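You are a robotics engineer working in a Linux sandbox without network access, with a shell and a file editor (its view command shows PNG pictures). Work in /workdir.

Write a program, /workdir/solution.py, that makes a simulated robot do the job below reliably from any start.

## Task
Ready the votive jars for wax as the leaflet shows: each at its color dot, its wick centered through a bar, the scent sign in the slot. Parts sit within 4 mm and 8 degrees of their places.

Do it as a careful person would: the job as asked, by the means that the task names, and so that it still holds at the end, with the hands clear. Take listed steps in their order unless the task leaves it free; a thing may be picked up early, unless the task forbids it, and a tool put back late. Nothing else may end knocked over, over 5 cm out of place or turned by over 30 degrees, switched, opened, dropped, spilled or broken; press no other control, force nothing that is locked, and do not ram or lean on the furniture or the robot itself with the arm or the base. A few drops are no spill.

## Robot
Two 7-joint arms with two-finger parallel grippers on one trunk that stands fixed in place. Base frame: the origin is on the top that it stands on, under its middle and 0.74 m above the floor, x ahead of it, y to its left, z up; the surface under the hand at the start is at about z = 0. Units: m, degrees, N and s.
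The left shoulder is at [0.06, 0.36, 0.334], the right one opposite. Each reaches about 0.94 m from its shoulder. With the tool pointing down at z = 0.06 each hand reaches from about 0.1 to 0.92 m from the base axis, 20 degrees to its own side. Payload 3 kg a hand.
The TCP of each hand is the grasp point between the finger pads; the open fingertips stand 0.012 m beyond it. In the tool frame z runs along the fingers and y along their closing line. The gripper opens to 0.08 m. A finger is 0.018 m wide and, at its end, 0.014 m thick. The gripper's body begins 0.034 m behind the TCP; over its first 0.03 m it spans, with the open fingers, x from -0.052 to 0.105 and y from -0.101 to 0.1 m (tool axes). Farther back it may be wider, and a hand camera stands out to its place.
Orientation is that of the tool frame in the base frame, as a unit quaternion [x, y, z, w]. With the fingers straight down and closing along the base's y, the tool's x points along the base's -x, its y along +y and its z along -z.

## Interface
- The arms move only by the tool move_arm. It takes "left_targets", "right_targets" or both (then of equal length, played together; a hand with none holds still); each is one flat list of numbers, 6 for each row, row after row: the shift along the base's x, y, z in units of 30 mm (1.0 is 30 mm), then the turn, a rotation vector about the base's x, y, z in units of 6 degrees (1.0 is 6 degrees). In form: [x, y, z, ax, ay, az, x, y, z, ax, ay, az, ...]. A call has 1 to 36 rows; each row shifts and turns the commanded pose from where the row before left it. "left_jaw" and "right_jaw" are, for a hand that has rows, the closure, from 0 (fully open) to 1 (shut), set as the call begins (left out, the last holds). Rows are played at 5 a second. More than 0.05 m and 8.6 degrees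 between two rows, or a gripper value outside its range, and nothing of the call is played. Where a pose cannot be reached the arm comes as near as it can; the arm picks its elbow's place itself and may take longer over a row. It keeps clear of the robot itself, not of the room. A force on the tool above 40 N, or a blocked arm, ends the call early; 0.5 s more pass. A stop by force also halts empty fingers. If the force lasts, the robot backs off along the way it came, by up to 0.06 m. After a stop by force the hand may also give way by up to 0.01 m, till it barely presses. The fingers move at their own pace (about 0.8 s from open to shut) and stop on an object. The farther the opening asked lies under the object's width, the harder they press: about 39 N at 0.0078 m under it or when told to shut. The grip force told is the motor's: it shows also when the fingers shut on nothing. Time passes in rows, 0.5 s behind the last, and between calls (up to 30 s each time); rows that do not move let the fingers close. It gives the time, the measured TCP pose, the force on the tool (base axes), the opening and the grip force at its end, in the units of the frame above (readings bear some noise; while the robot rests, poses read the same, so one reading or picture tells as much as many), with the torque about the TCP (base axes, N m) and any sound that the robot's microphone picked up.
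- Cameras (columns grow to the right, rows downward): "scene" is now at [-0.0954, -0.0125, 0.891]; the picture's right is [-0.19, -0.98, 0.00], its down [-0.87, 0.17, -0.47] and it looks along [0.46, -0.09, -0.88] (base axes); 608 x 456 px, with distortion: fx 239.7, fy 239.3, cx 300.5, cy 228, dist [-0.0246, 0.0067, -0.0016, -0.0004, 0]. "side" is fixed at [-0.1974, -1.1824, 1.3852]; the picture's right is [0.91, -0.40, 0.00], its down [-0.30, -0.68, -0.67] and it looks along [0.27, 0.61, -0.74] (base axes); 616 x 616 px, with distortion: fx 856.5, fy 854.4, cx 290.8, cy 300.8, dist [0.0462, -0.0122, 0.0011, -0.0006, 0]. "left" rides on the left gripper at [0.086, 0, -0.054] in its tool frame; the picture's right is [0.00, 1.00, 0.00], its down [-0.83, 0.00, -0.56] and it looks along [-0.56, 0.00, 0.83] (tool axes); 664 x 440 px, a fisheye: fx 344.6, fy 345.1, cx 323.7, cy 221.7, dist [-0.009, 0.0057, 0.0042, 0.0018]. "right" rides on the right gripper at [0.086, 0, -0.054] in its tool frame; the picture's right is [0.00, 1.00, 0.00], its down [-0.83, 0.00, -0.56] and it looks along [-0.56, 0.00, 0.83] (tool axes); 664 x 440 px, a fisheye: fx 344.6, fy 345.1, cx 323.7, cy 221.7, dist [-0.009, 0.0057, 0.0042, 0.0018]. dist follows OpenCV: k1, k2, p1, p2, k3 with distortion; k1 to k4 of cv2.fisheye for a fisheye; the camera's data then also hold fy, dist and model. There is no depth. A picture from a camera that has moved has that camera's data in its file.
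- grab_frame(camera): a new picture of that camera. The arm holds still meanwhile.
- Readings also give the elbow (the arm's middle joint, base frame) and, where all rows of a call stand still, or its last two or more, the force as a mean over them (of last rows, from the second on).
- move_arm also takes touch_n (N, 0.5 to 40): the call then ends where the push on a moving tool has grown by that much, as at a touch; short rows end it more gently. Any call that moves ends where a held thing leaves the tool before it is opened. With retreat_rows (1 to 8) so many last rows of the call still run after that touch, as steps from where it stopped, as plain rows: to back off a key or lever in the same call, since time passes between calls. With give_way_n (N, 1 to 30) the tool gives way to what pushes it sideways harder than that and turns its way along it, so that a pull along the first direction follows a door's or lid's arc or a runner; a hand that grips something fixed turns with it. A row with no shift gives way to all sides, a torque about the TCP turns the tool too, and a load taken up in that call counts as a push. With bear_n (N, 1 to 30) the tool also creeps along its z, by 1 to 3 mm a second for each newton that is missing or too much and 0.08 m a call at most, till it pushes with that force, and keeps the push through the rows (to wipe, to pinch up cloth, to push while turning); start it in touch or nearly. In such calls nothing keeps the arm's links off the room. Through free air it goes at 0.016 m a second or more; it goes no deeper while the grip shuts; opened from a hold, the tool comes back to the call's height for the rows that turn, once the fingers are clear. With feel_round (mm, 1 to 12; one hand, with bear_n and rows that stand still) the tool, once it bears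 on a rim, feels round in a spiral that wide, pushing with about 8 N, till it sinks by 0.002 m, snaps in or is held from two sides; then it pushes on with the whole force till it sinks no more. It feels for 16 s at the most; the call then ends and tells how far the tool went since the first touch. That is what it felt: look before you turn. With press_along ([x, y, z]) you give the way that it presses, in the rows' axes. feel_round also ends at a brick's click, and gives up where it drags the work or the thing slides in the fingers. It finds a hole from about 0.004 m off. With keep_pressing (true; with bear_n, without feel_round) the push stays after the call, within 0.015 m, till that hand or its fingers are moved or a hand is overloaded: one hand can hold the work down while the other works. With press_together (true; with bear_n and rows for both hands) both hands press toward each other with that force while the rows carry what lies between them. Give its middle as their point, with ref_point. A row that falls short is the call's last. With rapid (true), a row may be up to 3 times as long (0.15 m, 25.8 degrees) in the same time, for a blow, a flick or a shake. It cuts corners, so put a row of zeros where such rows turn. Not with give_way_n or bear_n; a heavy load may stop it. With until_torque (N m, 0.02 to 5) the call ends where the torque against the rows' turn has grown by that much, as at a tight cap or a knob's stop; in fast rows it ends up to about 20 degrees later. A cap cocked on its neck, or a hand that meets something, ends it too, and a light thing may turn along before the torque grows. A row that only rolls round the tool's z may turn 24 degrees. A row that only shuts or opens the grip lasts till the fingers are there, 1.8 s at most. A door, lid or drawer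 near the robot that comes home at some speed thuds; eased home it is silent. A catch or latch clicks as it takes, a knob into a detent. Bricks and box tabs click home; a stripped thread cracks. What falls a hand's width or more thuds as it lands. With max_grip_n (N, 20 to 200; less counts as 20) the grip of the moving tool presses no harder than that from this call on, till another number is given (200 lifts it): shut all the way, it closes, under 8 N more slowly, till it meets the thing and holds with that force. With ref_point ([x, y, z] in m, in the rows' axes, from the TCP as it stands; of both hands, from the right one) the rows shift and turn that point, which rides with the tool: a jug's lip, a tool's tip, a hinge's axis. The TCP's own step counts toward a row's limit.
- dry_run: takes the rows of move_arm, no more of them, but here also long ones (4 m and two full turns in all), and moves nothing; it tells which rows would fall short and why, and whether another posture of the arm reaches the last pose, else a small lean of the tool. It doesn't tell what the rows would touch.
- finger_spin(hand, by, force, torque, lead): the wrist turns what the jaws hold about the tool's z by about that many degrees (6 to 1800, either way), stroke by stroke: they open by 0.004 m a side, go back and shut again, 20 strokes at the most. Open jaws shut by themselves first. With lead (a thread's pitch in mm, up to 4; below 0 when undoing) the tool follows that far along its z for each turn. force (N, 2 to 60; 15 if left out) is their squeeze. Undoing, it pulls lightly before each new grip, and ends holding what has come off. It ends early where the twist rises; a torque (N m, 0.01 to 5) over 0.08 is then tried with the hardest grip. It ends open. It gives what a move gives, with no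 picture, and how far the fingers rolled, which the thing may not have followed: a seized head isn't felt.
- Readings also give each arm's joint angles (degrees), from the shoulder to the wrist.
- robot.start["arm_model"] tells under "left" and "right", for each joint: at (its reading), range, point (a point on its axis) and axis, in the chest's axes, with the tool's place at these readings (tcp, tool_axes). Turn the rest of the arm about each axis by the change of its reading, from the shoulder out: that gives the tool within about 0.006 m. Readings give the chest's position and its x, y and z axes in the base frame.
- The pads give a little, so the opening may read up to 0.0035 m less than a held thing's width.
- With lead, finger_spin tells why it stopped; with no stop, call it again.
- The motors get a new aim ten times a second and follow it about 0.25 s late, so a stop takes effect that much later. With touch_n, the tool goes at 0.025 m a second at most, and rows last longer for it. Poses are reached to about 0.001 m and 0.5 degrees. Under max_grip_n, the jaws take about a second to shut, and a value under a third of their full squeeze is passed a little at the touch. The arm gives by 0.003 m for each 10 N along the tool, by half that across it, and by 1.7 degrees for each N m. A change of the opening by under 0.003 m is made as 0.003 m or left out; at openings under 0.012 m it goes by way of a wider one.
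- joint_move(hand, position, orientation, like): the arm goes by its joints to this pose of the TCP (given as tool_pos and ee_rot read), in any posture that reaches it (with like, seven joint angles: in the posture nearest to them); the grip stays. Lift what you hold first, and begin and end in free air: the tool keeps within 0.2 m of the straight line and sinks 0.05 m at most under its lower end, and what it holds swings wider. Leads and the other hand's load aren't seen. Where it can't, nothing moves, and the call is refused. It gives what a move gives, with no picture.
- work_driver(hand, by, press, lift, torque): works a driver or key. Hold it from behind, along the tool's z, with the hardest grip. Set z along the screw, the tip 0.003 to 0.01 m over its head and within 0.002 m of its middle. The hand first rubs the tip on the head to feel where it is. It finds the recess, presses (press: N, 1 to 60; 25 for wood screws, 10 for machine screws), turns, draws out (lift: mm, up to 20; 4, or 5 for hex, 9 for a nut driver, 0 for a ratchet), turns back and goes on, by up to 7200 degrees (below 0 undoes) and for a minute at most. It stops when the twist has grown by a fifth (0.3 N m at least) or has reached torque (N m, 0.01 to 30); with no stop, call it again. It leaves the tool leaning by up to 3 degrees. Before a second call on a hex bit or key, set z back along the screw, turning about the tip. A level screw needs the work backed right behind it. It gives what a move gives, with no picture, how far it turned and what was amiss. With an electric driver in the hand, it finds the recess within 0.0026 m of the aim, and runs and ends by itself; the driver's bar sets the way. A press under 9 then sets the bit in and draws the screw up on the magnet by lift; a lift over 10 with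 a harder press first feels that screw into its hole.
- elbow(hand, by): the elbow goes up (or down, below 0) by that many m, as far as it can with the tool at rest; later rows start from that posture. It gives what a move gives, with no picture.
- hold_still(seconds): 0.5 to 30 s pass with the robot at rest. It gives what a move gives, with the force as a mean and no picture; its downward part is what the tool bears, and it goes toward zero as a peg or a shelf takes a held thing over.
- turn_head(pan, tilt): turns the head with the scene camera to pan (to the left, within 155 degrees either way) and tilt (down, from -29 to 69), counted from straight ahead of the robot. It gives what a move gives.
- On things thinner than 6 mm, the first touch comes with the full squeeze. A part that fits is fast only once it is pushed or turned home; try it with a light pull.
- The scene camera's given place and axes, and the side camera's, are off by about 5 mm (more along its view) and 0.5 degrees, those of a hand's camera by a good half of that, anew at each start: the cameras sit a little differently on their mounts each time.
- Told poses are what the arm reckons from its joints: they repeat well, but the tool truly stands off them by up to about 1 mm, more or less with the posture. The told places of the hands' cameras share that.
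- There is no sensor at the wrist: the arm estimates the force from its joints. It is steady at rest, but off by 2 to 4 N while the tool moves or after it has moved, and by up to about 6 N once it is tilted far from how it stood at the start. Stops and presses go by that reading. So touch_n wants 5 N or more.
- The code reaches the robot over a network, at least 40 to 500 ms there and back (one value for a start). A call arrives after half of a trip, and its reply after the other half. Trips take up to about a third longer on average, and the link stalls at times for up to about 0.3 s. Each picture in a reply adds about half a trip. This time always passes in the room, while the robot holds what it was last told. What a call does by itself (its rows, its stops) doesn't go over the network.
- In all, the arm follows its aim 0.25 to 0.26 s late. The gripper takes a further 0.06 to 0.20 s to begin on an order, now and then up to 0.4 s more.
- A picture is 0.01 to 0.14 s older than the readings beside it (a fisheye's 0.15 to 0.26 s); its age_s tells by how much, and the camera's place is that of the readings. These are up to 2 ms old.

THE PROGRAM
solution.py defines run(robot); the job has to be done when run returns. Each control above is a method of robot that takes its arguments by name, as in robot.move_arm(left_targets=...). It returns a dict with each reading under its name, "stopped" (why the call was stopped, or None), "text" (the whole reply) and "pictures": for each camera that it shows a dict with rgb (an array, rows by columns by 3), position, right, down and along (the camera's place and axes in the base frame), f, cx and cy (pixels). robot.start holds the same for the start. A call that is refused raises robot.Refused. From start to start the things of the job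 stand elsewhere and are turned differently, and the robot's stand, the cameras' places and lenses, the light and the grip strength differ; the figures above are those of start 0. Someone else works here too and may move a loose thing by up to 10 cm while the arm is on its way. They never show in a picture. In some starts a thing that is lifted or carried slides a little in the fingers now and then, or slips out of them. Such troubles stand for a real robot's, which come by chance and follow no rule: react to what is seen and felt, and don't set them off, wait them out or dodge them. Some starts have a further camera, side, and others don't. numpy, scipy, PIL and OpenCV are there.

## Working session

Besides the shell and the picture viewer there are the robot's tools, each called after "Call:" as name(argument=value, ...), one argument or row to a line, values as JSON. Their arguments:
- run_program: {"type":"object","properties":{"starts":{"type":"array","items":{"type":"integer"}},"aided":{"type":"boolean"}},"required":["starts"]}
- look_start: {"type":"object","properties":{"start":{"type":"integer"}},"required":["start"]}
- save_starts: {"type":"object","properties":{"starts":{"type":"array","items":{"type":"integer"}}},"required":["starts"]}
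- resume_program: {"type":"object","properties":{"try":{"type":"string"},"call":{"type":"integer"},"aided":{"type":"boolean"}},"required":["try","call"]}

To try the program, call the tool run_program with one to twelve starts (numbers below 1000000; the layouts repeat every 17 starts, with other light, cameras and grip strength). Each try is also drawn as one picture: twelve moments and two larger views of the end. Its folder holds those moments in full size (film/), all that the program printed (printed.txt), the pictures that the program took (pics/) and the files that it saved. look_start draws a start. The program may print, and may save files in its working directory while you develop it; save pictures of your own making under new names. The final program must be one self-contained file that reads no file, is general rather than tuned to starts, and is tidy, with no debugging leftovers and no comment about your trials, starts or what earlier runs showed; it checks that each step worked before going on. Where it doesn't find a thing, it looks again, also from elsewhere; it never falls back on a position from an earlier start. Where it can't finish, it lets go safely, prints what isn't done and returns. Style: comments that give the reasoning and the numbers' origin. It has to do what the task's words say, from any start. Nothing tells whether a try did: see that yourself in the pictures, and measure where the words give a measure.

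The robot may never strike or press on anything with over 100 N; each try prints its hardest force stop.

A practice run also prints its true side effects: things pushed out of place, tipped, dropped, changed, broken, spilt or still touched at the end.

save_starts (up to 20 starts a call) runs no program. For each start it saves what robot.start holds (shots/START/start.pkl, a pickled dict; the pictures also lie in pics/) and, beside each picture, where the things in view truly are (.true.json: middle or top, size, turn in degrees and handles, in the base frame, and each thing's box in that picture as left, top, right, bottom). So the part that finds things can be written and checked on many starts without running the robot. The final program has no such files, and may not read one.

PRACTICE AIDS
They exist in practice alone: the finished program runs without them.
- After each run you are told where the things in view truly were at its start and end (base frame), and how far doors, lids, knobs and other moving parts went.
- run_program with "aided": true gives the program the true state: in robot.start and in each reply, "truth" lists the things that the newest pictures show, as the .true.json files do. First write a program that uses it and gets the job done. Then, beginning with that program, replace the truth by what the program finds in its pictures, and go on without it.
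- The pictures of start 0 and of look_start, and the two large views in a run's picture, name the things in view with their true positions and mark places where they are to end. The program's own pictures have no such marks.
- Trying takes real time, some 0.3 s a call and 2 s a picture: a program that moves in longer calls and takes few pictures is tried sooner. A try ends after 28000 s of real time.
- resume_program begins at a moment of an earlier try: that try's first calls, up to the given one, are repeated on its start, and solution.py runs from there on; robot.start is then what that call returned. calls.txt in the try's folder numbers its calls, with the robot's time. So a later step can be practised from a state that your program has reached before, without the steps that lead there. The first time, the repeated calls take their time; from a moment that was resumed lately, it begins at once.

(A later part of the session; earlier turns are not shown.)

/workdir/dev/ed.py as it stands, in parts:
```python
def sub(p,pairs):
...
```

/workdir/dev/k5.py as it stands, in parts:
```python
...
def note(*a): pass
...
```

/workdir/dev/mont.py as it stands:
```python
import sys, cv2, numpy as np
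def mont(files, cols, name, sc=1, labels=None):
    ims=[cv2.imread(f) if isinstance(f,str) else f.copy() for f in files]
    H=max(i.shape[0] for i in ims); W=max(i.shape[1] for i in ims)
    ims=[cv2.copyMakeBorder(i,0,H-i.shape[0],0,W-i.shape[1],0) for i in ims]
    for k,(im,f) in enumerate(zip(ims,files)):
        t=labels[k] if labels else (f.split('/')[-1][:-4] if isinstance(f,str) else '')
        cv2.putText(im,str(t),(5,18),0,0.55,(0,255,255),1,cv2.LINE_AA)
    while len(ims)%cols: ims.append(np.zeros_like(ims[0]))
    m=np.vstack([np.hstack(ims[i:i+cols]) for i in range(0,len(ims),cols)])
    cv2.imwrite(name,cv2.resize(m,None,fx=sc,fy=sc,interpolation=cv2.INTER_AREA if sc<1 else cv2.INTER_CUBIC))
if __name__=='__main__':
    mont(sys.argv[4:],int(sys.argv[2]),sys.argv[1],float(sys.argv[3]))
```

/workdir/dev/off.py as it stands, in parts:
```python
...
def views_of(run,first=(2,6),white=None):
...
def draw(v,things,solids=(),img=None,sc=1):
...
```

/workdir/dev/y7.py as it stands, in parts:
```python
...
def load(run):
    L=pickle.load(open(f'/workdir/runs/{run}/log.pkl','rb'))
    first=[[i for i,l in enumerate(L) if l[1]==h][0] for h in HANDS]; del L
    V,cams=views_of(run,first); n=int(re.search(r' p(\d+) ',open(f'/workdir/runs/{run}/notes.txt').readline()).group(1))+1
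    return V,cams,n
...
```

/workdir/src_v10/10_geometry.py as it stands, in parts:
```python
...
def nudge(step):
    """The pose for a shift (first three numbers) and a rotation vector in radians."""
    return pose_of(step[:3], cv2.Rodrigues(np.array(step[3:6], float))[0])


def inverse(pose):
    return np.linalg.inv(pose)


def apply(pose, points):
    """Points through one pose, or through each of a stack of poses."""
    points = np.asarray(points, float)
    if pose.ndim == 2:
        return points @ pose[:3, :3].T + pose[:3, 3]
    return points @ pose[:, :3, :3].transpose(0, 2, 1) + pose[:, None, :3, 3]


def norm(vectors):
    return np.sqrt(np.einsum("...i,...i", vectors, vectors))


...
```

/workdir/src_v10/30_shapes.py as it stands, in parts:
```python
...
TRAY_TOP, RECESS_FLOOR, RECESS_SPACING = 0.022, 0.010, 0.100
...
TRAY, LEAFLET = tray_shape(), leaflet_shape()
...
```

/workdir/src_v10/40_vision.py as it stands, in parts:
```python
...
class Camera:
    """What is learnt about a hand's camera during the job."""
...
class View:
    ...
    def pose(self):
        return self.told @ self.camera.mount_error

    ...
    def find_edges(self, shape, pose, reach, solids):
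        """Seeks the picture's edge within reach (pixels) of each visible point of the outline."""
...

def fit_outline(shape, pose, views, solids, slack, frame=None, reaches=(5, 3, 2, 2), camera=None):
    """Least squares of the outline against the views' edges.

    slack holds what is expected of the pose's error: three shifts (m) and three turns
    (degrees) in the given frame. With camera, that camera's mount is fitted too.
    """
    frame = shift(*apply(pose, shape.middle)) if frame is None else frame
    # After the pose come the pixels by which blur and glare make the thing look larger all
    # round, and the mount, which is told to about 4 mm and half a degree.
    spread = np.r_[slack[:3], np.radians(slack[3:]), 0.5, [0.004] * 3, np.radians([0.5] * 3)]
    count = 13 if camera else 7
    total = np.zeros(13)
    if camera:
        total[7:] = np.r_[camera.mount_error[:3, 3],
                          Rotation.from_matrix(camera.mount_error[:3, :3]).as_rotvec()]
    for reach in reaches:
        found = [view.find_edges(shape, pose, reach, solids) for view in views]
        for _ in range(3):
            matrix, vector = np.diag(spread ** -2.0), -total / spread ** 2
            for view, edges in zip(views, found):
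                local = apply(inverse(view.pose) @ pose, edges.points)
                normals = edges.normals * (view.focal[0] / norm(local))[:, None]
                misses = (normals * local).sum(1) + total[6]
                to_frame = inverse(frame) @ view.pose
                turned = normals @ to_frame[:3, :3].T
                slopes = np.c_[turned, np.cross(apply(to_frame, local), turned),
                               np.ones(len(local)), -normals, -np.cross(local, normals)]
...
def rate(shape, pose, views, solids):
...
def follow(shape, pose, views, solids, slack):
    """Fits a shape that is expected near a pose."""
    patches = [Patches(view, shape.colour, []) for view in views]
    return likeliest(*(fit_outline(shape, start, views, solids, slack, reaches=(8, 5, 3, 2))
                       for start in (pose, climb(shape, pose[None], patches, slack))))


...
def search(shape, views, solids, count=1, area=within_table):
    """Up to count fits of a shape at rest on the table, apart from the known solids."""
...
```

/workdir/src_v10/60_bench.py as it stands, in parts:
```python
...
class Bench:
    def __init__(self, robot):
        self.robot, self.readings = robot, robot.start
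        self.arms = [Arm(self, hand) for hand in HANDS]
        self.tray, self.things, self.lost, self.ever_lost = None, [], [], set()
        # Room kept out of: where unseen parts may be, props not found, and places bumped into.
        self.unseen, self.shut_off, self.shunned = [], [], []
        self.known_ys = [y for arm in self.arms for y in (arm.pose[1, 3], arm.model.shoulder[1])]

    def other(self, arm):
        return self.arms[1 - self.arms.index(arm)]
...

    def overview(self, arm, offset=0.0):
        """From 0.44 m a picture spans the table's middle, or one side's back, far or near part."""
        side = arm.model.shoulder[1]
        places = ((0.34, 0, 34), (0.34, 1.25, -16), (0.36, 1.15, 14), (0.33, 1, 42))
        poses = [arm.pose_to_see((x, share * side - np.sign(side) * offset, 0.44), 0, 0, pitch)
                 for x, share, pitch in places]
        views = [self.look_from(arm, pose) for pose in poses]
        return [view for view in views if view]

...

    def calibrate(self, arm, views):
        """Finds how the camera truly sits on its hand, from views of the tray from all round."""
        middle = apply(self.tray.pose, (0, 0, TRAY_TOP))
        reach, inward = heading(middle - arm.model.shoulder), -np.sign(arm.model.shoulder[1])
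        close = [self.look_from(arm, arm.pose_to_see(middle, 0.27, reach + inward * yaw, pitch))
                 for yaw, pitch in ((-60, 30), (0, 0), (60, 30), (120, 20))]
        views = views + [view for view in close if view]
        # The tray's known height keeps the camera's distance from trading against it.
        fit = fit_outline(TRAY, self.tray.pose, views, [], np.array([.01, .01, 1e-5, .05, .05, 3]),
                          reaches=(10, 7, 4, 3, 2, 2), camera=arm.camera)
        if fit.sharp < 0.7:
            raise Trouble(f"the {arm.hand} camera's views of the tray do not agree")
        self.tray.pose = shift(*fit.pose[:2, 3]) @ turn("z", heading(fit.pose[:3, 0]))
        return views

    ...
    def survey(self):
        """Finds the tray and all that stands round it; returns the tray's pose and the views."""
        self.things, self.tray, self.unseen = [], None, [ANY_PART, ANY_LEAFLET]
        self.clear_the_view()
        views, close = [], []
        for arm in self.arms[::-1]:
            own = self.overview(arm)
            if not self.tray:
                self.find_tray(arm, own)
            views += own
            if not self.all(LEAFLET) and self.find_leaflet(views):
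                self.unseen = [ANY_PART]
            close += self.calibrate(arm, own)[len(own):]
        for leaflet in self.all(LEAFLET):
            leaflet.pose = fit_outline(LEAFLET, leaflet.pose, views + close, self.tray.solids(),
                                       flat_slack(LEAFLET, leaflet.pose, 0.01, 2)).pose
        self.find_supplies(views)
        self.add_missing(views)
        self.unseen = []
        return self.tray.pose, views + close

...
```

```bash
cd /workdir/dev; python3 - <<'EOF'
from ed import sub
sub('40_vision.py',[
("""def fit_outline(shape, pose, views, solids, slack, frame=None, reaches=(5, 3, 2, 2), camera=None):
    \"\"\"Least squares of the outline against the views' edges.

    slack holds what is expected of the pose's error: three shifts (m) and three turns
    (degrees) in the given frame. With camera, that camera's mount is fitted too.
    \"\"\"
""","""def fit_outline(shape, pose, views, solids, slack, frame=None, reaches=(5, 3, 2, 2), camera=None,
                leads=()):
    \"\"\"Least squares of the outline against the views' edges.

    slack holds what is expected of the pose's error: three shifts (m) and three turns
    (degrees) in the given frame. With camera, that camera's mount is fitted too.
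    With leads, a pose for each view, the edges are at first sought at those.
    \"\"\"
"""),
("""        found = [view.find_edges(shape, pose, reach, solids) for view in views]
        for _ in range(3):
""","""        found = [view.find_edges(shape, lead, reach, solids)
                 for view, lead in zip(views, leads or [pose] * len(views))]
        leads = ()
        for _ in range(3):
""")])
EOF
cat > r4.py <<'EOF'
from off import *
import os,sys
rng=np.random.default_rng(1)
SL=np.array([.01,.01,1e-5,.05,.05,3])
def old(pose,V,cam): return fit_outline(TRAY,pose,V,[],SL,reaches=(10,7,4,3,2,2),camera=cam)
def wide(pose,V,cam): return fit_outline(TRAY,pose,V,[],SL,reaches=(24,16,10,7,4,3,2,2),camera=cam)
def lead(pose,V,cam):
    leads=[follow(TRAY,pose,[v],[],np.array([.008]*3+[.1,.1,1])).pose for v in V]
    return fit_outline(TRAY,pose,V,[],SL,reaches=(10,7,4,3,2,2),camera=cam,leads=leads)
runs=sorted(glob.glob('/workdir/runs/04[89]*/log.pkl')+glob.glob('/workdir/runs/051*/log.pkl'))[int(sys.argv[1])::2]
for f in runs:
    run=f.split('/')[-2]
    L=pickle.load(open(f,'rb')); n=0
    while n<8 and L[n][1]=='right': n+=1
    if '216' in run: n=6
    os.makedirs('/workdir/runs/xtmp'+sys.argv[1],exist_ok=True); pickle.dump(L[:n],open(f'/workdir/runs/xtmp{sys.argv[1]}/log.pkl','wb')); del L
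    V,c=views_of('xtmp'+sys.argv[1],first=(0,)); cam=c['right']
    best=max([fit for v in V[:4] for fit in search(TRAY,[v],[])],key=evidence)
    ref=lead(best.pose,V,cam); E=cam.mount_error.copy(); told=[v.told@E for v in V]
    res={k:[] for k in ('old','wide','lead')}; tm={k:0 for k in res}
    for t in range(12):
        P=nudge(np.r_[rng.normal(size=3)*0.004,np.radians(rng.normal(size=3)*0.4)])
        for v,T in zip(V,told): v.told=T@inverse(P)
        cam.mount_error=np.eye(4)
        fits=[fit for v in V[:4] for fit in search(TRAY,[v],[])]
        if not fits: print('no tray'); continue
        b=max(fits,key=evidence)
        for k,fn in (('old',old),('wide',wide),('lead',lead)):
            cam.mount_error=np.eye(4); t0=time.time(); ft=fn(b.pose,V,cam); tm[k]+=time.time()-t0
            res[k].append((ft.sharp,1000*norm((cam.mount_error-P)[:3,3])))
    print(run,n,f'ref {ref.sharp:.2f}',np.round(E[:3,3]*1000,1),*[f"{k}: bad {sum(s<ref.sharp-0.05 for s,e in r)} min {min(s for s,e in r):.2f} emax {max(e for s,e in r):.1f} t{tm[k]/12:.1f}|" for k,r in res.items()],flush=True)
EOF
(OMP_NUM_THREADS=1 timeout 560 python3 r4.py 0 > /tmp/a0.txt 2>&1 & OMP_NUM_THREADS=1 timeout 560 python3 r4.py 1 > /tmp/a1.txt 2>&1; wait); cat /tmp/a0.txt /tmp/a1.txt
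```

```text
048_start200 8 ref 1.00 [0.4 1.7 1.2] old: bad 3 min 0.67 emax 12.9 t0.1| wide: bad 0 min 1.00 emax 0.1 t0.1| lead: bad 0 min 1.00 emax 0.1 t0.5|
048_start202 8 ref 1.00 [ 4.2 -0.9  1.7] old: bad 2 min 0.67 emax 14.4 t0.1| wide: bad 0 min 0.99 emax 1.9 t0.2| lead: bad 0 min 0.99 emax 1.9 t0.5|
048_start204 8 ref 0.98 [-0.8  1.2 -4.1] old: bad 3 min 0.69 emax 8.1 t0.1| wide: bad 0 min 0.97 emax 1.9 t0.2| lead: bad 0 min 0.97 emax 1.9 t0.6|
049_start206 8 ref 1.00 [ 3.7  1.1 -0.3] old: bad 2 min 0.69 emax 9.9 t0.1| wide: bad 0 min 1.00 emax 0.1 t0.2| lead: bad 0 min 1.00 emax 0.1 t0.5|
049_start210 8 ref 1.00 [-0.6  1.   2. ] old: bad 3 min 0.70 emax 9.9 t0.1| wide: bad 0 min 1.00 emax 0.1 t0.2| lead: bad 0 min 1.00 emax 0.1 t0.5|
049_start212 8 ref 1.00 [ 0.7  2.  -0.7] old: bad 4 min 0.64 emax 13.2 t0.1| wide: bad 0 min 1.00 emax 1.9 t0.1| lead: bad 0 min 1.00 emax 1.9 t0.5|
051_start214 8 ref 1.00 [ 0.9 -0.3  1.4] old: bad 3 min 0.59 emax 6.6 t0.1| wide: bad 0 min 1.00 emax 0.2 t0.1| lead: bad 0 min 1.00 emax 0.2 t0.5|
051_start216 6 ref 1.00 [-0.4 -5.3  1.8] old: bad 6 min 0.59 emax 13.2 t0.1| wide: bad 0 min 1.00 emax 0.6 t0.1| lead: bad 0 min 1.00 emax 0.6 t0.4|
051_start218 8 ref 1.00 [3.4 0.5 1.9] old: bad 5 min 0.52 emax 8.5 t0.1| wide: bad 0 min 0.99 emax 2.3 t0.2| lead: bad 0 min 0.99 emax 2.3 t0.6|
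048_start201 8 ref 1.00 [ 0.8  0.5 -8.6] old: bad 3 min 0.67 emax 13.3 t0.1| wide: bad 0 min 1.00 emax 0.3 t0.2| lead: bad 0 min 1.00 emax 0.3 t0.5|
048_start203 8 ref 1.00 [ 0.3 -1.5  4.2] old: bad 2 min 0.67 emax 10.4 t0.1| wide: bad 0 min 0.99 emax 1.9 t0.2| lead: bad 0 min 0.99 emax 1.9 t0.6|
048_start205 8 ref 1.00 [ 1.9 -0.5 -3.5] old: bad 2 min 0.66 emax 6.3 t0.1| wide: bad 0 min 1.00 emax 0.2 t0.2| lead: bad 0 min 1.00 emax 0.2 t0.5|
049_start207 8 ref 0.99 [-0.9 -1.6 -4. ] old: bad 2 min 0.70 emax 8.3 t0.1| wide: bad 0 min 0.99 emax 1.9 t0.2| lead: bad 0 min 0.99 emax 1.9 t0.5|
049_start211 8 ref 1.00 [2.5 1.3 1.3] old: bad 2 min 0.71 emax 5.7 t0.1| wide: bad 0 min 1.00 emax 0.1 t0.2| lead: bad 0 min 1.00 emax 0.1 t0.5|
049_start213 8 ref 1.00 [-1.5 -1.  -1.1] old: bad 3 min 0.69 emax 8.5 t0.1| wide: bad 0 min 1.00 emax 1.9 t0.2| lead: bad 0 min 1.00 emax 1.9 t0.5|
051_start215 8 ref 1.00 [-1.4  1.   2.1] old: bad 2 min 0.69 emax 7.3 t0.1| wide: bad 0 min 1.00 emax 0.2 t0.2| lead: bad 0 min 1.00 emax 0.2 t0.5|
051_start217 8 ref 0.89 [-1.1 -2.7 -0.6] old: bad 5 min 0.63 emax 8.1 t0.1| wide: bad 0 min 0.87 emax 2.2 t0.2| lead: bad 0 min 0.87 emax 2.2 t0.6|
051_start305 8 ref 1.00 [ 1.3  0.8 -3.8] old: bad 5 min 0.68 emax 7.5 t0.1| wide: bad 0 min 0.99 emax 2.0 t0.2| lead: bad 0 min 0.99 emax 2.0 t0.6|
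```

```bash
cd /workdir/dev; cp ../src_v10/40_vision.py /tmp/v10_40.py; python3 - <<'EOF'
from ed import sub
sub('40_vision.py',[
("""def fit_outline(shape, pose, views, solids, slack, frame=None, reaches=(5, 3, 2, 2), camera=None,
                leads=()):
""","""def fit_outline(shape, pose, views, solids, slack, frame=None, reaches=(5, 3, 2, 2), camera=None):
"""),("""    With leads, a pose for each view, the edges are at first sought at those.
""",""),
("""        found = [view.find_edges(shape, lead, reach, solids)
                 for view, lead in zip(views, leads or [pose] * len(views))]
        leads = ()
""","""        found = [view.find_edges(shape, pose, reach, solids) for view in views]
""")])
EOF
diff ../src/40_vision.py /tmp/v10_40.py && echo same
cat > r5.py <<'EOF'
from off import *
import os,sys
rng=np.random.default_rng(2)
SL=np.array([.01,.01,1e-5,.05,.05,3])
def mk(re): return lambda pose,V,cam: fit_outline(TRAY,pose,V,[],SL,reaches=re,camera=cam)
M={'w24':mk((24,16,10,7,4,3,2,2)),'w32':mk((32,20,12,7,4,3,2,2)),'w40':mk((40,28,20,12,7,4,3,2,2))}
runs=sorted(glob.glob('/workdir/runs/04[89]*/log.pkl')+glob.glob('/workdir/runs/051*/log.pkl'))[int(sys.argv[1])::2]
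for f in runs:
    run=f.split('/')[-2]
    L=pickle.load(open(f,'rb')); n=0
    while n<8 and L[n][1]=='right': n+=1
    if '216' in run: n=6
    m=n
    while m<n+8 and L[m][1]=='left': m+=1
    os.makedirs('/workdir/runs/xtmp'+sys.argv[1],exist_ok=True); pickle.dump(L[:m],open(f'/workdir/runs/xtmp{sys.argv[1]}/log.pkl','wb')); del L
    A,c=views_of('xtmp'+sys.argv[1],first=(0,n) if m>n else (0,))
    best=max([fit for v in A[:4] for fit in search(TRAY,[v],[])],key=evidence).pose
    for h,V in (('right',A[:n]),('left',A[n:])):
        if not V: continue
        cam=c[h]
        ref=M['w24'](best,V,cam); E=cam.mount_error.copy(); told=[v.told@E for v in V]
        per=[round(rate(TRAY,ref.pose,[v],[]).sharp,2) for v in V if rate(TRAY,ref.pose,[v],[]).points>30]
        res={k:[] for k in M}
        for t in range(10):
            P=nudge(np.r_[rng.normal(size=3)*0.006,np.radians(rng.normal(size=3)*0.6)])
            for v,T in zip(V,told): v.told=T@inverse(P)
            cam.mount_error=np.eye(4)
            b=ref.pose
            if h=='right':
                fits=[fit for v in V[:4] for fit in search(TRAY,[v],[])]
                if not fits: print('no tray'); continue
                b=max(fits,key=evidence).pose
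            for k,fn in M.items():
                cam.mount_error=np.eye(4); ft=fn(b,V,cam); res[k].append(ft.sharp)
        best=ref.pose
        print(run,h,len(V),f'ref {ref.sharp:.2f}',np.round(E[:3,3]*1000,1),*per,*[f"{k}: bad {sum(s<ref.sharp-0.05 for s in r)}|" for k,r in res.items()],flush=True)
EOF
(OMP_NUM_THREADS=1 timeout 560 python3 r5.py 0 > /tmp/a0.txt 2>&1 & OMP_NUM_THREADS=1 timeout 560 python3 r5.py 1 > /tmp/a1.txt 2>&1; wait); cat /tmp/a0.txt /tmp/a1.txt
```

```text
same
048_start200 right 8 ref 1.00 [0.4 1.7 1.2] 0.99 1.0 1.0 1.0 1.0 1.0 1.0 1.0 w24: bad 0| w32: bad 0| w40: bad 0|
048_start200 left 8 ref 1.00 [ 2.6 -1.4 -1.9] 1.0 1.0 1.0 1.0 1.0 1.0 1.0 0.99 w24: bad 0| w32: bad 0| w40: bad 0|
048_start202 right 8 ref 1.00 [ 4.2 -0.9  1.7] 1.0 1.0 1.0 1.0 1.0 1.0 1.0 1.0 w24: bad 0| w32: bad 0| w40: bad 0|
048_start202 left 8 ref 1.00 [-0.3 -3.3 -0.1] 1.0 1.0 1.0 1.0 1.0 1.0 1.0 1.0 w24: bad 0| w32: bad 0| w40: bad 0|
048_start204 right 8 ref 0.98 [-0.8  1.2 -4.1] 1.0 1.0 1.0 0.98 1.0 0.77 0.99 1.0 w24: bad 2| w32: bad 1| w40: bad 0|
048_start204 left 8 ref 0.99 [-2.1 -0.   1.2] 1.0 1.0 1.0 0.98 0.97 0.99 1.0 w24: bad 0| w32: bad 0| w40: bad 0|
049_start206 right 8 ref 1.00 [ 3.7  1.1 -0.3] 1.0 1.0 1.0 1.0 1.0 0.98 1.0 1.0 w24: bad 1| w32: bad 0| w40: bad 0|
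049_start206 left 8 ref 1.00 [ 2.6 -0.5  1.3] 1.0 1.0 1.0 0.99 1.0 1.0 1.0 w24: bad 0| w32: bad 0| w40: bad 0|
049_start210 right 8 ref 1.00 [-0.6  1.   2. ] 1.0 1.0 1.0 1.0 1.0 1.0 1.0 0.99 w24: bad 1| w32: bad 0| w40: bad 0|
049_start210 left 8 ref 1.00 [-1.9 -1.5  4.3] 1.0 1.0 1.0 1.0 1.0 1.0 1.0 1.0 w24: bad 0| w32: bad 0| w40: bad 0|
049_start212 right 8 ref 1.00 [ 0.7  2.  -0.7] 1.0 1.0 1.0 1.0 1.0 1.0 1.0 1.0 w24: bad 2| w32: bad 1| w40: bad 1|
049_start212 left 8 ref 1.00 [-0.3  3.6 -8.4] 1.0 1.0 1.0 1.0 1.0 0.99 1.0 1.0 w24: bad 0| w32: bad 0| w40: bad 0|
051_start214 right 8 ref 1.00 [ 0.9 -0.3  1.4] 1.0 1.0 1.0 1.0 1.0 1.0 1.0 w24: bad 1| w32: bad 0| w40: bad 0|
051_start214 left 8 ref 1.00 [ 1.5 -1.2 -3.2] 1.0 0.98 1.0 1.0 1.0 1.0 1.0 1.0 w24: bad 0| w32: bad 0| w40: bad 0|
051_start216 right 6 ref 1.00 [-0.4 -5.3  1.8] 1.0 1.0 1.0 0.98 w24: bad 1| w32: bad 0| w40: bad 0|
051_start218 right 8 ref 1.00 [3.4 0.5 1.9] 1.0 1.0 1.0 1.0 1.0 1.0 1.0 w24: bad 2| w32: bad 0| w40: bad 0|
051_start218 left 8 ref 1.00 [-0.6  1.3 -0.5] 0.99 1.0 1.0 1.0 1.0 1.0 0.99 w24: bad 0| w32: bad 0| w40: bad 0|
048_start201 right 8 ref 1.00 [ 0.8  0.5 -8.6] 1.0 1.0 1.0 0.99 1.0 1.0 1.0 w24: bad 1| w32: bad 0| w40: bad 0|
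048_start201 left 8 ref 1.00 [ 0.6  2.5 -3.6] 1.0 1.0 1.0 1.0 1.0 1.0 0.99 w24: bad 0| w32: bad 0| w40: bad 0|
048_start203 right 8 ref 1.00 [ 0.3 -1.5  4.2] 1.0 1.0 1.0 1.0 1.0 1.0 0.99 1.0 w24: bad 0| w32: bad 0| w40: bad 0|
048_start203 left 8 ref 1.00 [-1.9  0.3  4.9] 1.0 1.0 1.0 1.0 1.0 1.0 1.0 w24: bad 0| w32: bad 0| w40: bad 0|
048_start205 right 8 ref 1.00 [ 1.9 -0.5 -3.5] 0.98 1.0 1.0 1.0 0.99 0.99 1.0 1.0 w24: bad 2| w32: bad 0| w40: bad 0|
048_start205 left 8 ref 1.00 [0.5 0.7 2.4] 0.99 1.0 0.99 1.0 1.0 0.99 w24: bad 0| w32: bad 0| w40: bad 0|
049_start207 right 8 ref 0.99 [-0.9 -1.6 -4.1] 1.0 1.0 1.0 1.0 1.0 0.98 0.99 0.99 w24: bad 2| w32: bad 0| w40: bad 0|
049_start207 left 8 ref 0.99 [ 1.7 -2.6  0.2] 1.0 0.79 1.0 1.0 1.0 0.99 0.99 1.0 w24: bad 0| w32: bad 0| w40: bad 0|
049_start211 right 8 ref 1.00 [2.5 1.3 1.3] 1.0 1.0 1.0 1.0 1.0 0.99 0.99 w24: bad 1| w32: bad 0| w40: bad 0|
049_start211 left 8 ref 1.00 [-0.9  0.2 -2.5] 0.99 1.0 1.0 1.0 1.0 0.99 1.0 1.0 w24: bad 0| w32: bad 0| w40: bad 0|
049_start213 right 8 ref 1.00 [-1.5 -1.  -1.1] 1.0 1.0 1.0 1.0 1.0 1.0 1.0 1.0 w24: bad 2| w32: bad 1| w40: bad 1|
049_start213 left 8 ref 1.00 [-1.2  0.4  1.1] 1.0 0.98 1.0 1.0 0.99 1.0 1.0 1.0 w24: bad 0| w32: bad 0| w40: bad 0|
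051_start215 right 8 ref 1.00 [-1.4  1.   2.1] 1.0 1.0 1.0 1.0 1.0 0.99 0.99 w24: bad 0| w32: bad 0| w40: bad 0|
051_start215 left 8 ref 1.00 [ 0.4 -0.4 -0.8] 0.99 1.0 1.0 1.0 1.0 1.0 1.0 w24: bad 0| w32: bad 0| w40: bad 0|
051_start217 right 8 ref 0.89 [-1.1 -2.7 -0.6] 0.98 0.96 1.0 0.73 1.0 0.83 0.72 0.99 w24: bad 0| w32: bad 0| w40: bad 0|
051_start217 left 8 ref 1.00 [-0.3 -2.5 -6.7] 1.0 1.0 1.0 1.0 1.0 1.0 1.0 1.0 w24: bad 0| w32: bad 0| w40: bad 0|
051_start305 right 8 ref 1.00 [ 1.3  0.8 -3.8] 1.0 1.0 1.0 1.0 1.0 1.0 1.0 0.99 w24: bad 0| w32: bad 0| w40: bad 0|
051_start305 left 8 ref 1.00 [ 1.6 -0.6 -1.6] 1.0 1.0 1.0 1.0 1.0 0.99 1.0 w24: bad 0| w32: bad 0| w40: bad 0|
```

```bash
cd /workdir/dev; cat > r6.py <<'EOF'
from off import *
import os
SL=np.array([.01,.01,1e-5,.05,.05,3])
ims=[]
for run,h,lo,hi,show in (('051_start217','right',0,8,(3,5,6)),('048_start204','right',0,8,(5,)),('049_start207','left',8,16,(9,))):
    L=pickle.load(open(f'/workdir/runs/{run}/log.pkl','rb'))[:16]
    pickle.dump(L,open('/workdir/runs/xtmp0/log.pkl','wb'))
    A,c=views_of('xtmp0',first=(0,8))
    best=max([fit for v in A[:4] for fit in search(TRAY,[v],[])],key=evidence).pose
    ref=fit_outline(TRAY,best,A[lo:hi],[],SL,reaches=(32,20,12,7,4,3,2,2),camera=c[h])
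    for i in range(lo,hi):
        v=A[i]; f=fit_outline(TRAY,ref.pose,[v],[],np.array([.003]*3+[.3,.3,.5]))
        print(run,i,fmt if 0 else '',round(rate(TRAY,ref.pose,[v],[]).sharp,2),round(f.sharp,2),f.points,np.round((f.pose-ref.pose)[:3,3]*1000,1),v.picture.get('age_s'),np.round(v.r[h+'_joint angles']))
    ims+=[draw(A[i],[(TRAY,ref.pose)]) for i in show]
ims.append(ims[0]*0)
cv2.imwrite('/workdir/v/m.png',np.vstack([np.hstack(ims[i:i+2]) for i in (0,2,4)]))
EOF
python3 r6.py
```

```text
051_start217 0  0.98 1.0 194 [-0.5  1.1  0.7] 0.182 [ 16.   5.  24. 110.  19.  93.  37.]
051_start217 1  0.96 1.0 60 [ 1.4 -1.7 -1.5] 0.179 [ -5. -41.  -8. 148.  -2.  56. -11.]
051_start217 2  1.0 1.0 160 [-0.1  0.2 -0.8] 0.186 [ -4. -23.  -3. 135.  -3.  82.  -6.]
051_start217 3  0.73 1.0 178 [-0.1  1.8  2.4] 0.166 [ -1. -16.   1. 134.   0. 104.  -1.]
051_start217 4  1.0 1.0 194 [ 0.  -0.2  0.5] 0.189 [ 21.  17.  21. 117.  17.  69.  40.]
051_start217 5  0.83 1.0 145 [ 0.8 -0.7  0.2] 0.182 [ 27.  -6.  27. 146.   4.  40.  -3.]
051_start217 6  0.72 1.0 164 [-0.9 -0.3 -0.9] 0.186 [ 37.  18.  31. 116. -31.  74. -30.]
051_start217 7  0.99 1.0 194 [ 0.1  0.2 -0.4] 0.186 [ 28.  -3.  31. 145. -32.  33. -88.]
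048_start204 0  1.0 1.0 194 [-0.1 -0.1  0.2] 0.156 [ 14.   4.  26. 111.  20.  92.  36.]
048_start204 1  1.0 1.0 78 [ 0.4 -0.8 -0.9] 0.175 [ -6. -41.  -7. 149.  -2.  56. -12.]
048_start204 2  1.0 1.0 178 [ 0.1  0.4 -0.6] 0.181 [ -5. -23.  -2. 135.  -2.  82.  -6.]
048_start204 3  0.98 0.99 178 [-0.2  0.3  0.8] 0.173 [ -2. -16.   2. 134.   0. 104.  -1.]
048_start204 4  1.0 1.0 190 [-0.1  0.   0.2] 0.178 [  9.  -0.  16. 139.  23.  66.  31.]
048_start204 5  0.77 0.99 150 [1.  0.3 0.3] 0.182 [ 24. -27.  19. 166.  14.  40. -10.]
048_start204 6  0.99 0.99 158 [-0.1 -0.2  0.3] 0.179 [ 27.  -1.  28. 139. -23.  65. -32.]
048_start204 7  1.0 0.99 194 [-0.  0.  0.] 0.176 [ 35. -23.  14. 165. -25.  32. -92.]
049_start207 8  1.0 1.0 194 [-0.2 -0.3  0.3] 0.171 [ 23.   4.  17. 110.  20.  93.  36.]
049_start207 9  0.79 1.0 50 [1.8 0.3 0.1] 0.18 [  1. -42. -14. 149.  -8.  57.  -7.]
049_start207 10  1.0 1.0 134 [ 0.4 -0.4 -0.2] 0.197 [  4. -23. -10. 135.  -5.  82.  -4.]
049_start207 11  1.0 1.0 178 [-0.6 -0.9  0.8] 0.166 [  6. -16.  -6. 133.  -1. 105.   1.]
049_start207 12  1.0 1.0 194 [-0.1  0.2  0.4] 0.189 [ 26.  14.  14. 120.  20.  69.  37.]
049_start207 13  0.99 1.0 147 [ 0.4 -0.1  0.6] 0.179 [ 33.  -8.  20. 148.   4.  39.  -2.]
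049_start207 14  0.99 0.99 162 [-0.   0.5  0.2] 0.175 [ 42.  16.  25. 118. -29.  73. -31.]
049_start207 15  1.0 1.0 194 [-0.   0.3  0.3] 0.182 [ 35.  -5.  24. 146. -31.  34. -89.]
```

View /workdir/v/m.png

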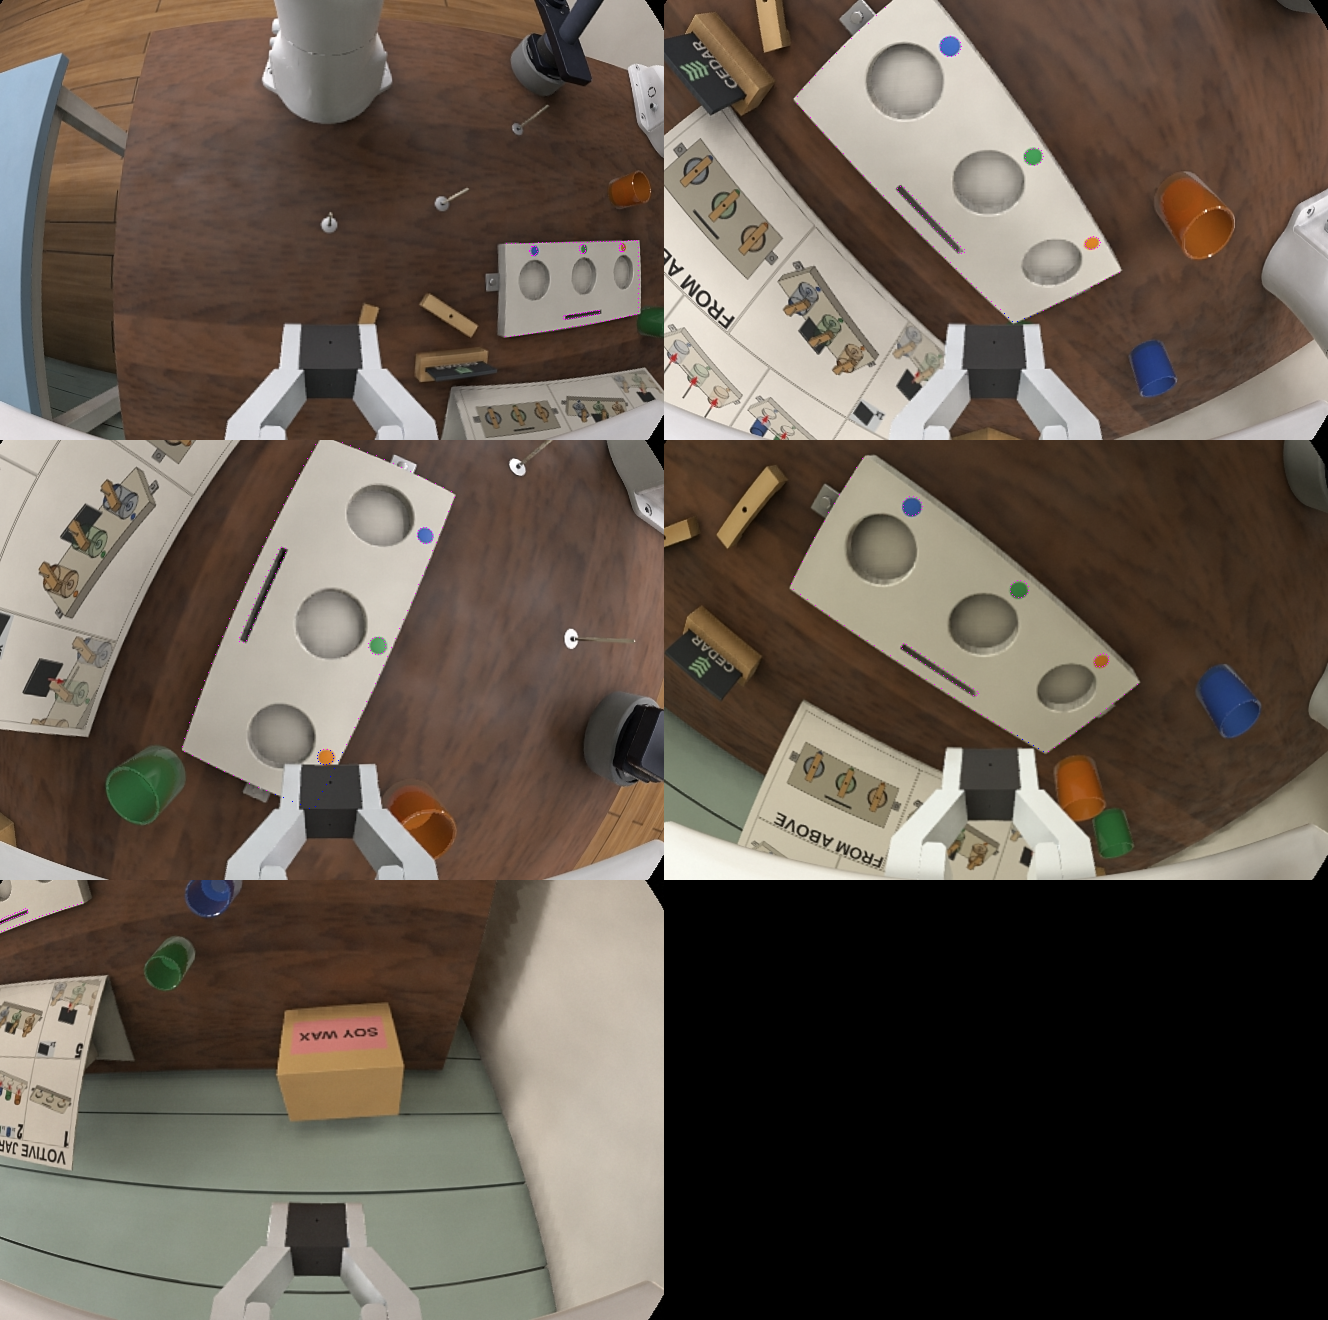

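```bash
cd /workdir/dev; python3 - <<'EOF'
from ed import sub
sub('60_bench.py',[
("""        self.known_ys = [y for arm in self.arms for y in (arm.pose[1, 3], arm.model.shoulder[1])]
""","""        self.known_ys = [y for arm in self.arms for y in (arm.pose[1, 3], arm.model.shoulder[1])]
        self.survey_offsets = itertools.cycle((0, 0.05, -0.05))     # a repeat looks from elsewhere
"""),
("""    def overview(self, arm, offset=0.0):""","""    def overview(self, arm, offset):"""),
("""    def calibrate(self, arm, views):
        \"\"\"Finds how the camera truly sits on its hand, from views of the tray from all round.\"\"\"
        middle = apply(self.tray.pose, (0, 0, TRAY_TOP))
""","""    def calibrate(self, arm, views, offset):
        \"\"\"Finds how the camera truly sits on its hand, from views of the tray from all round.\"\"\"
        middle = apply(self.tray.pose, (0, offset, TRAY_TOP))
"""),
("""        # The tray's known height keeps the camera's distance from trading against it.
        fit = fit_outline(TRAY, self.tray.pose, views, [], np.array([.01, .01, 1e-5, .05, .05, 3]),
                          reaches=(10, 7, 4, 3, 2, 2), camera=arm.camera)
""","""        # The tray's known height keeps the camera's distance from trading against it. Between
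        # opposite views the mount's error counts twice, so edges are first sought 0.025 m round.
        fit = fit_outline(TRAY, self.tray.pose, views, [], np.array([.01, .01, 1e-5, .05, .05, 3]),
                          reaches=(32, 20, 12, 7, 4, 3, 2, 2), camera=arm.camera)
        note('calibrated', arm.hand, fit, arm.camera.mount_error)
"""),
("""        views, close = [], []
        for arm in self.arms[::-1]:
            own = self.overview(arm)
""","""        views, close, offset = [], [], next(self.survey_offsets)
        for arm in self.arms[::-1]:
            arm.camera = Camera()
            own = self.overview(arm, offset)
"""),
("self.calibrate(arm, own)[len(own):]","self.calibrate(arm, own, offset)[len(own):]")])
EOF
grep -n "overview(" ../src/*.py; grep -v "unwind\| down \| tray " ../runs/051_start214/notes.txt | grep -n -B14 -A14 "no way was found" | cut -c1-200
```

```text
../src/60_bench.py:98:    def overview(self, arm, offset):
../src/60_bench.py:125:            views = self.overview(arm, offset)
../src/60_bench.py:220:            own = self.overview(arm, offset)
../src/60_bench.py:368:                self.add_missing([view for arm in self.arms for view in self.overview(arm, offset)])
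137-[429 p85 753s cpu97] held? s0.61c0.84n46 1.41 s1.00c0.98n46 2.27
138-[429 p85 753s cpu97] load bar err[ 0.3 -0.3 1.3] y-0.3 t4/4 s1.00c0.98n46 SLID [ 0.5 0. 0.5 -0.1 -4.1 0.2] 0.0169
139-[433 p86 757s cpu97] load bar err[ 0.1 -0.4 1.7] y-0.3 t0/1 s0.96c0.98n46 [ 0. -0. -0. -0. 0.1 -0. ] 0.0169
140-[440 p87 771s cpu98] refit bar err[-0.3 -0.4 -0. ] y-0.3 t0/0 s0.93c0.99n55 
141-[440 p87 771s cpu98] refit amber jar err[ 0.4 0.2 -0. ] t0/0 s0.95c0.22n84 
142-[440 p87 771s cpu98] plan bar 0.93 left [ 0.4165 -0.2237 0.0181 -161.6454 15.0655 0.0029] -> [0.3491 0.1796 0.068 ]
143-[445 p88 780s cpu98] refit bar err[-0.4 -0.2 -0. ] y-0.5 t0/0 s1.00c1.00n58 
144-[448 p89 785s cpu99] refit bar err[-0.5 -0.2 -0. ] y-0.5 t0/0 s1.00c1.00n58 
145-[449 p89 788s cpu99] held [-0.1 0. -0.2 -0. -0. -0. ] 0.0169
146-[452 p90 791s cpu99] load bar err[-0.6 -0.7 0.5] y-0.6 t0/0 s0.96c0.99n46 [ 0.1 0. -0.3 0. 0.1 0. ] 0.0169
147-[456 p91 800s cpu100] held? s0.89c0.93n46 2.06 s0.89c0.95n46 2.2
148-[456 p91 800s cpu100] load bar err[-0.1 0.4 1.2] y-0.0 t1/3 s0.89c0.93n46 [ 0.2 0.1 0.3 0. -0.7 -0.1] 0.0169
149-[463 p92 814s cpu100] refit bar err[ 0.1 -0.7 -0. ] y0.0 t0/0 s0.98c1.00n55 
150-[463 p92 814s cpu100] refit green jar err[ 0. -0.3 -0. ] t0/0 s0.96c0.24n82 
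151:[463 p92 814s cpu108] TROUBLE no way was found to put the bar on the blue jar
152-[480 p96 850s cpu109] refit green jar err[-0.1 -0.2 -0. ] t0/0 s0.75c0.42n172 
153-[480 p96 850s cpu109] refit sign err[-0.2 -0.7 -0. ] y-0.5 t0/0 s0.97c0.82n180 
154-[480 p96 850s cpu109] refit bar err[ 0.2 -0.8 -0. ] y0.1 t0/0 s0.96c0.96n185 
155-[480 p96 850s cpu109] refit wick err[ 0.1 -0.8 -0. ] t0/0 s0.90c0.69n60 
156-[480 p96 850s cpu109] refit wick err[ 0.2 -0.8 -0. ] t0/0 s0.95c0.71n115 
157-[480 p96 850s cpu109] refit blue jar err[ 0.1 -0.6 -0. ] t0/0 s0.89c0.58n402 
158-[480 p96 850s cpu110] refit bar err[ 0. -2. -2.] y-0.1 t0/11 s0.83c0.82n245 
159-[480 p96 850s cpu110] plan bar 1.74 left [ 0.3143 -0.0031 0.0172 -167.1271 30.0378 0.0694] -> [0.349 0.0796 0.068 ]
160-[485 p97 858s cpu110] refit bar err[ 0.2 -1.7 -2. ] y-0.0 t0/11 s0.93c1.00n58 
161-[488 p98 862s cpu110] refit bar err[ 0.1 -1.9 -2. ] y-0.2 t0/11 s0.83c1.00n58 
162-[489 p98 866s cpu110] held [-0.5 -0. 0.2 0. -0.2 0. ] 0.0172
163-[492 p99 869s cpu110] held? s0.52c0.97n52 1.37 s0.98c0.97n52 2.12
164-[492 p99 869s cpu110] load bar err[0.3 0. 0.5] y-0.0 t5/5 s0.98c0.97n52 SLID [ 0.7 0. -0.9 -0.1 4.9 0.1] 0.0172
165-[496 p100 877s cpu111] load bar err[0.2 0.2 0.5] y-0.5 t0/1 s0.96c0.92n52 [ 0. 0. 0.1 0. 0.1 -0. ] 0.0172
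```

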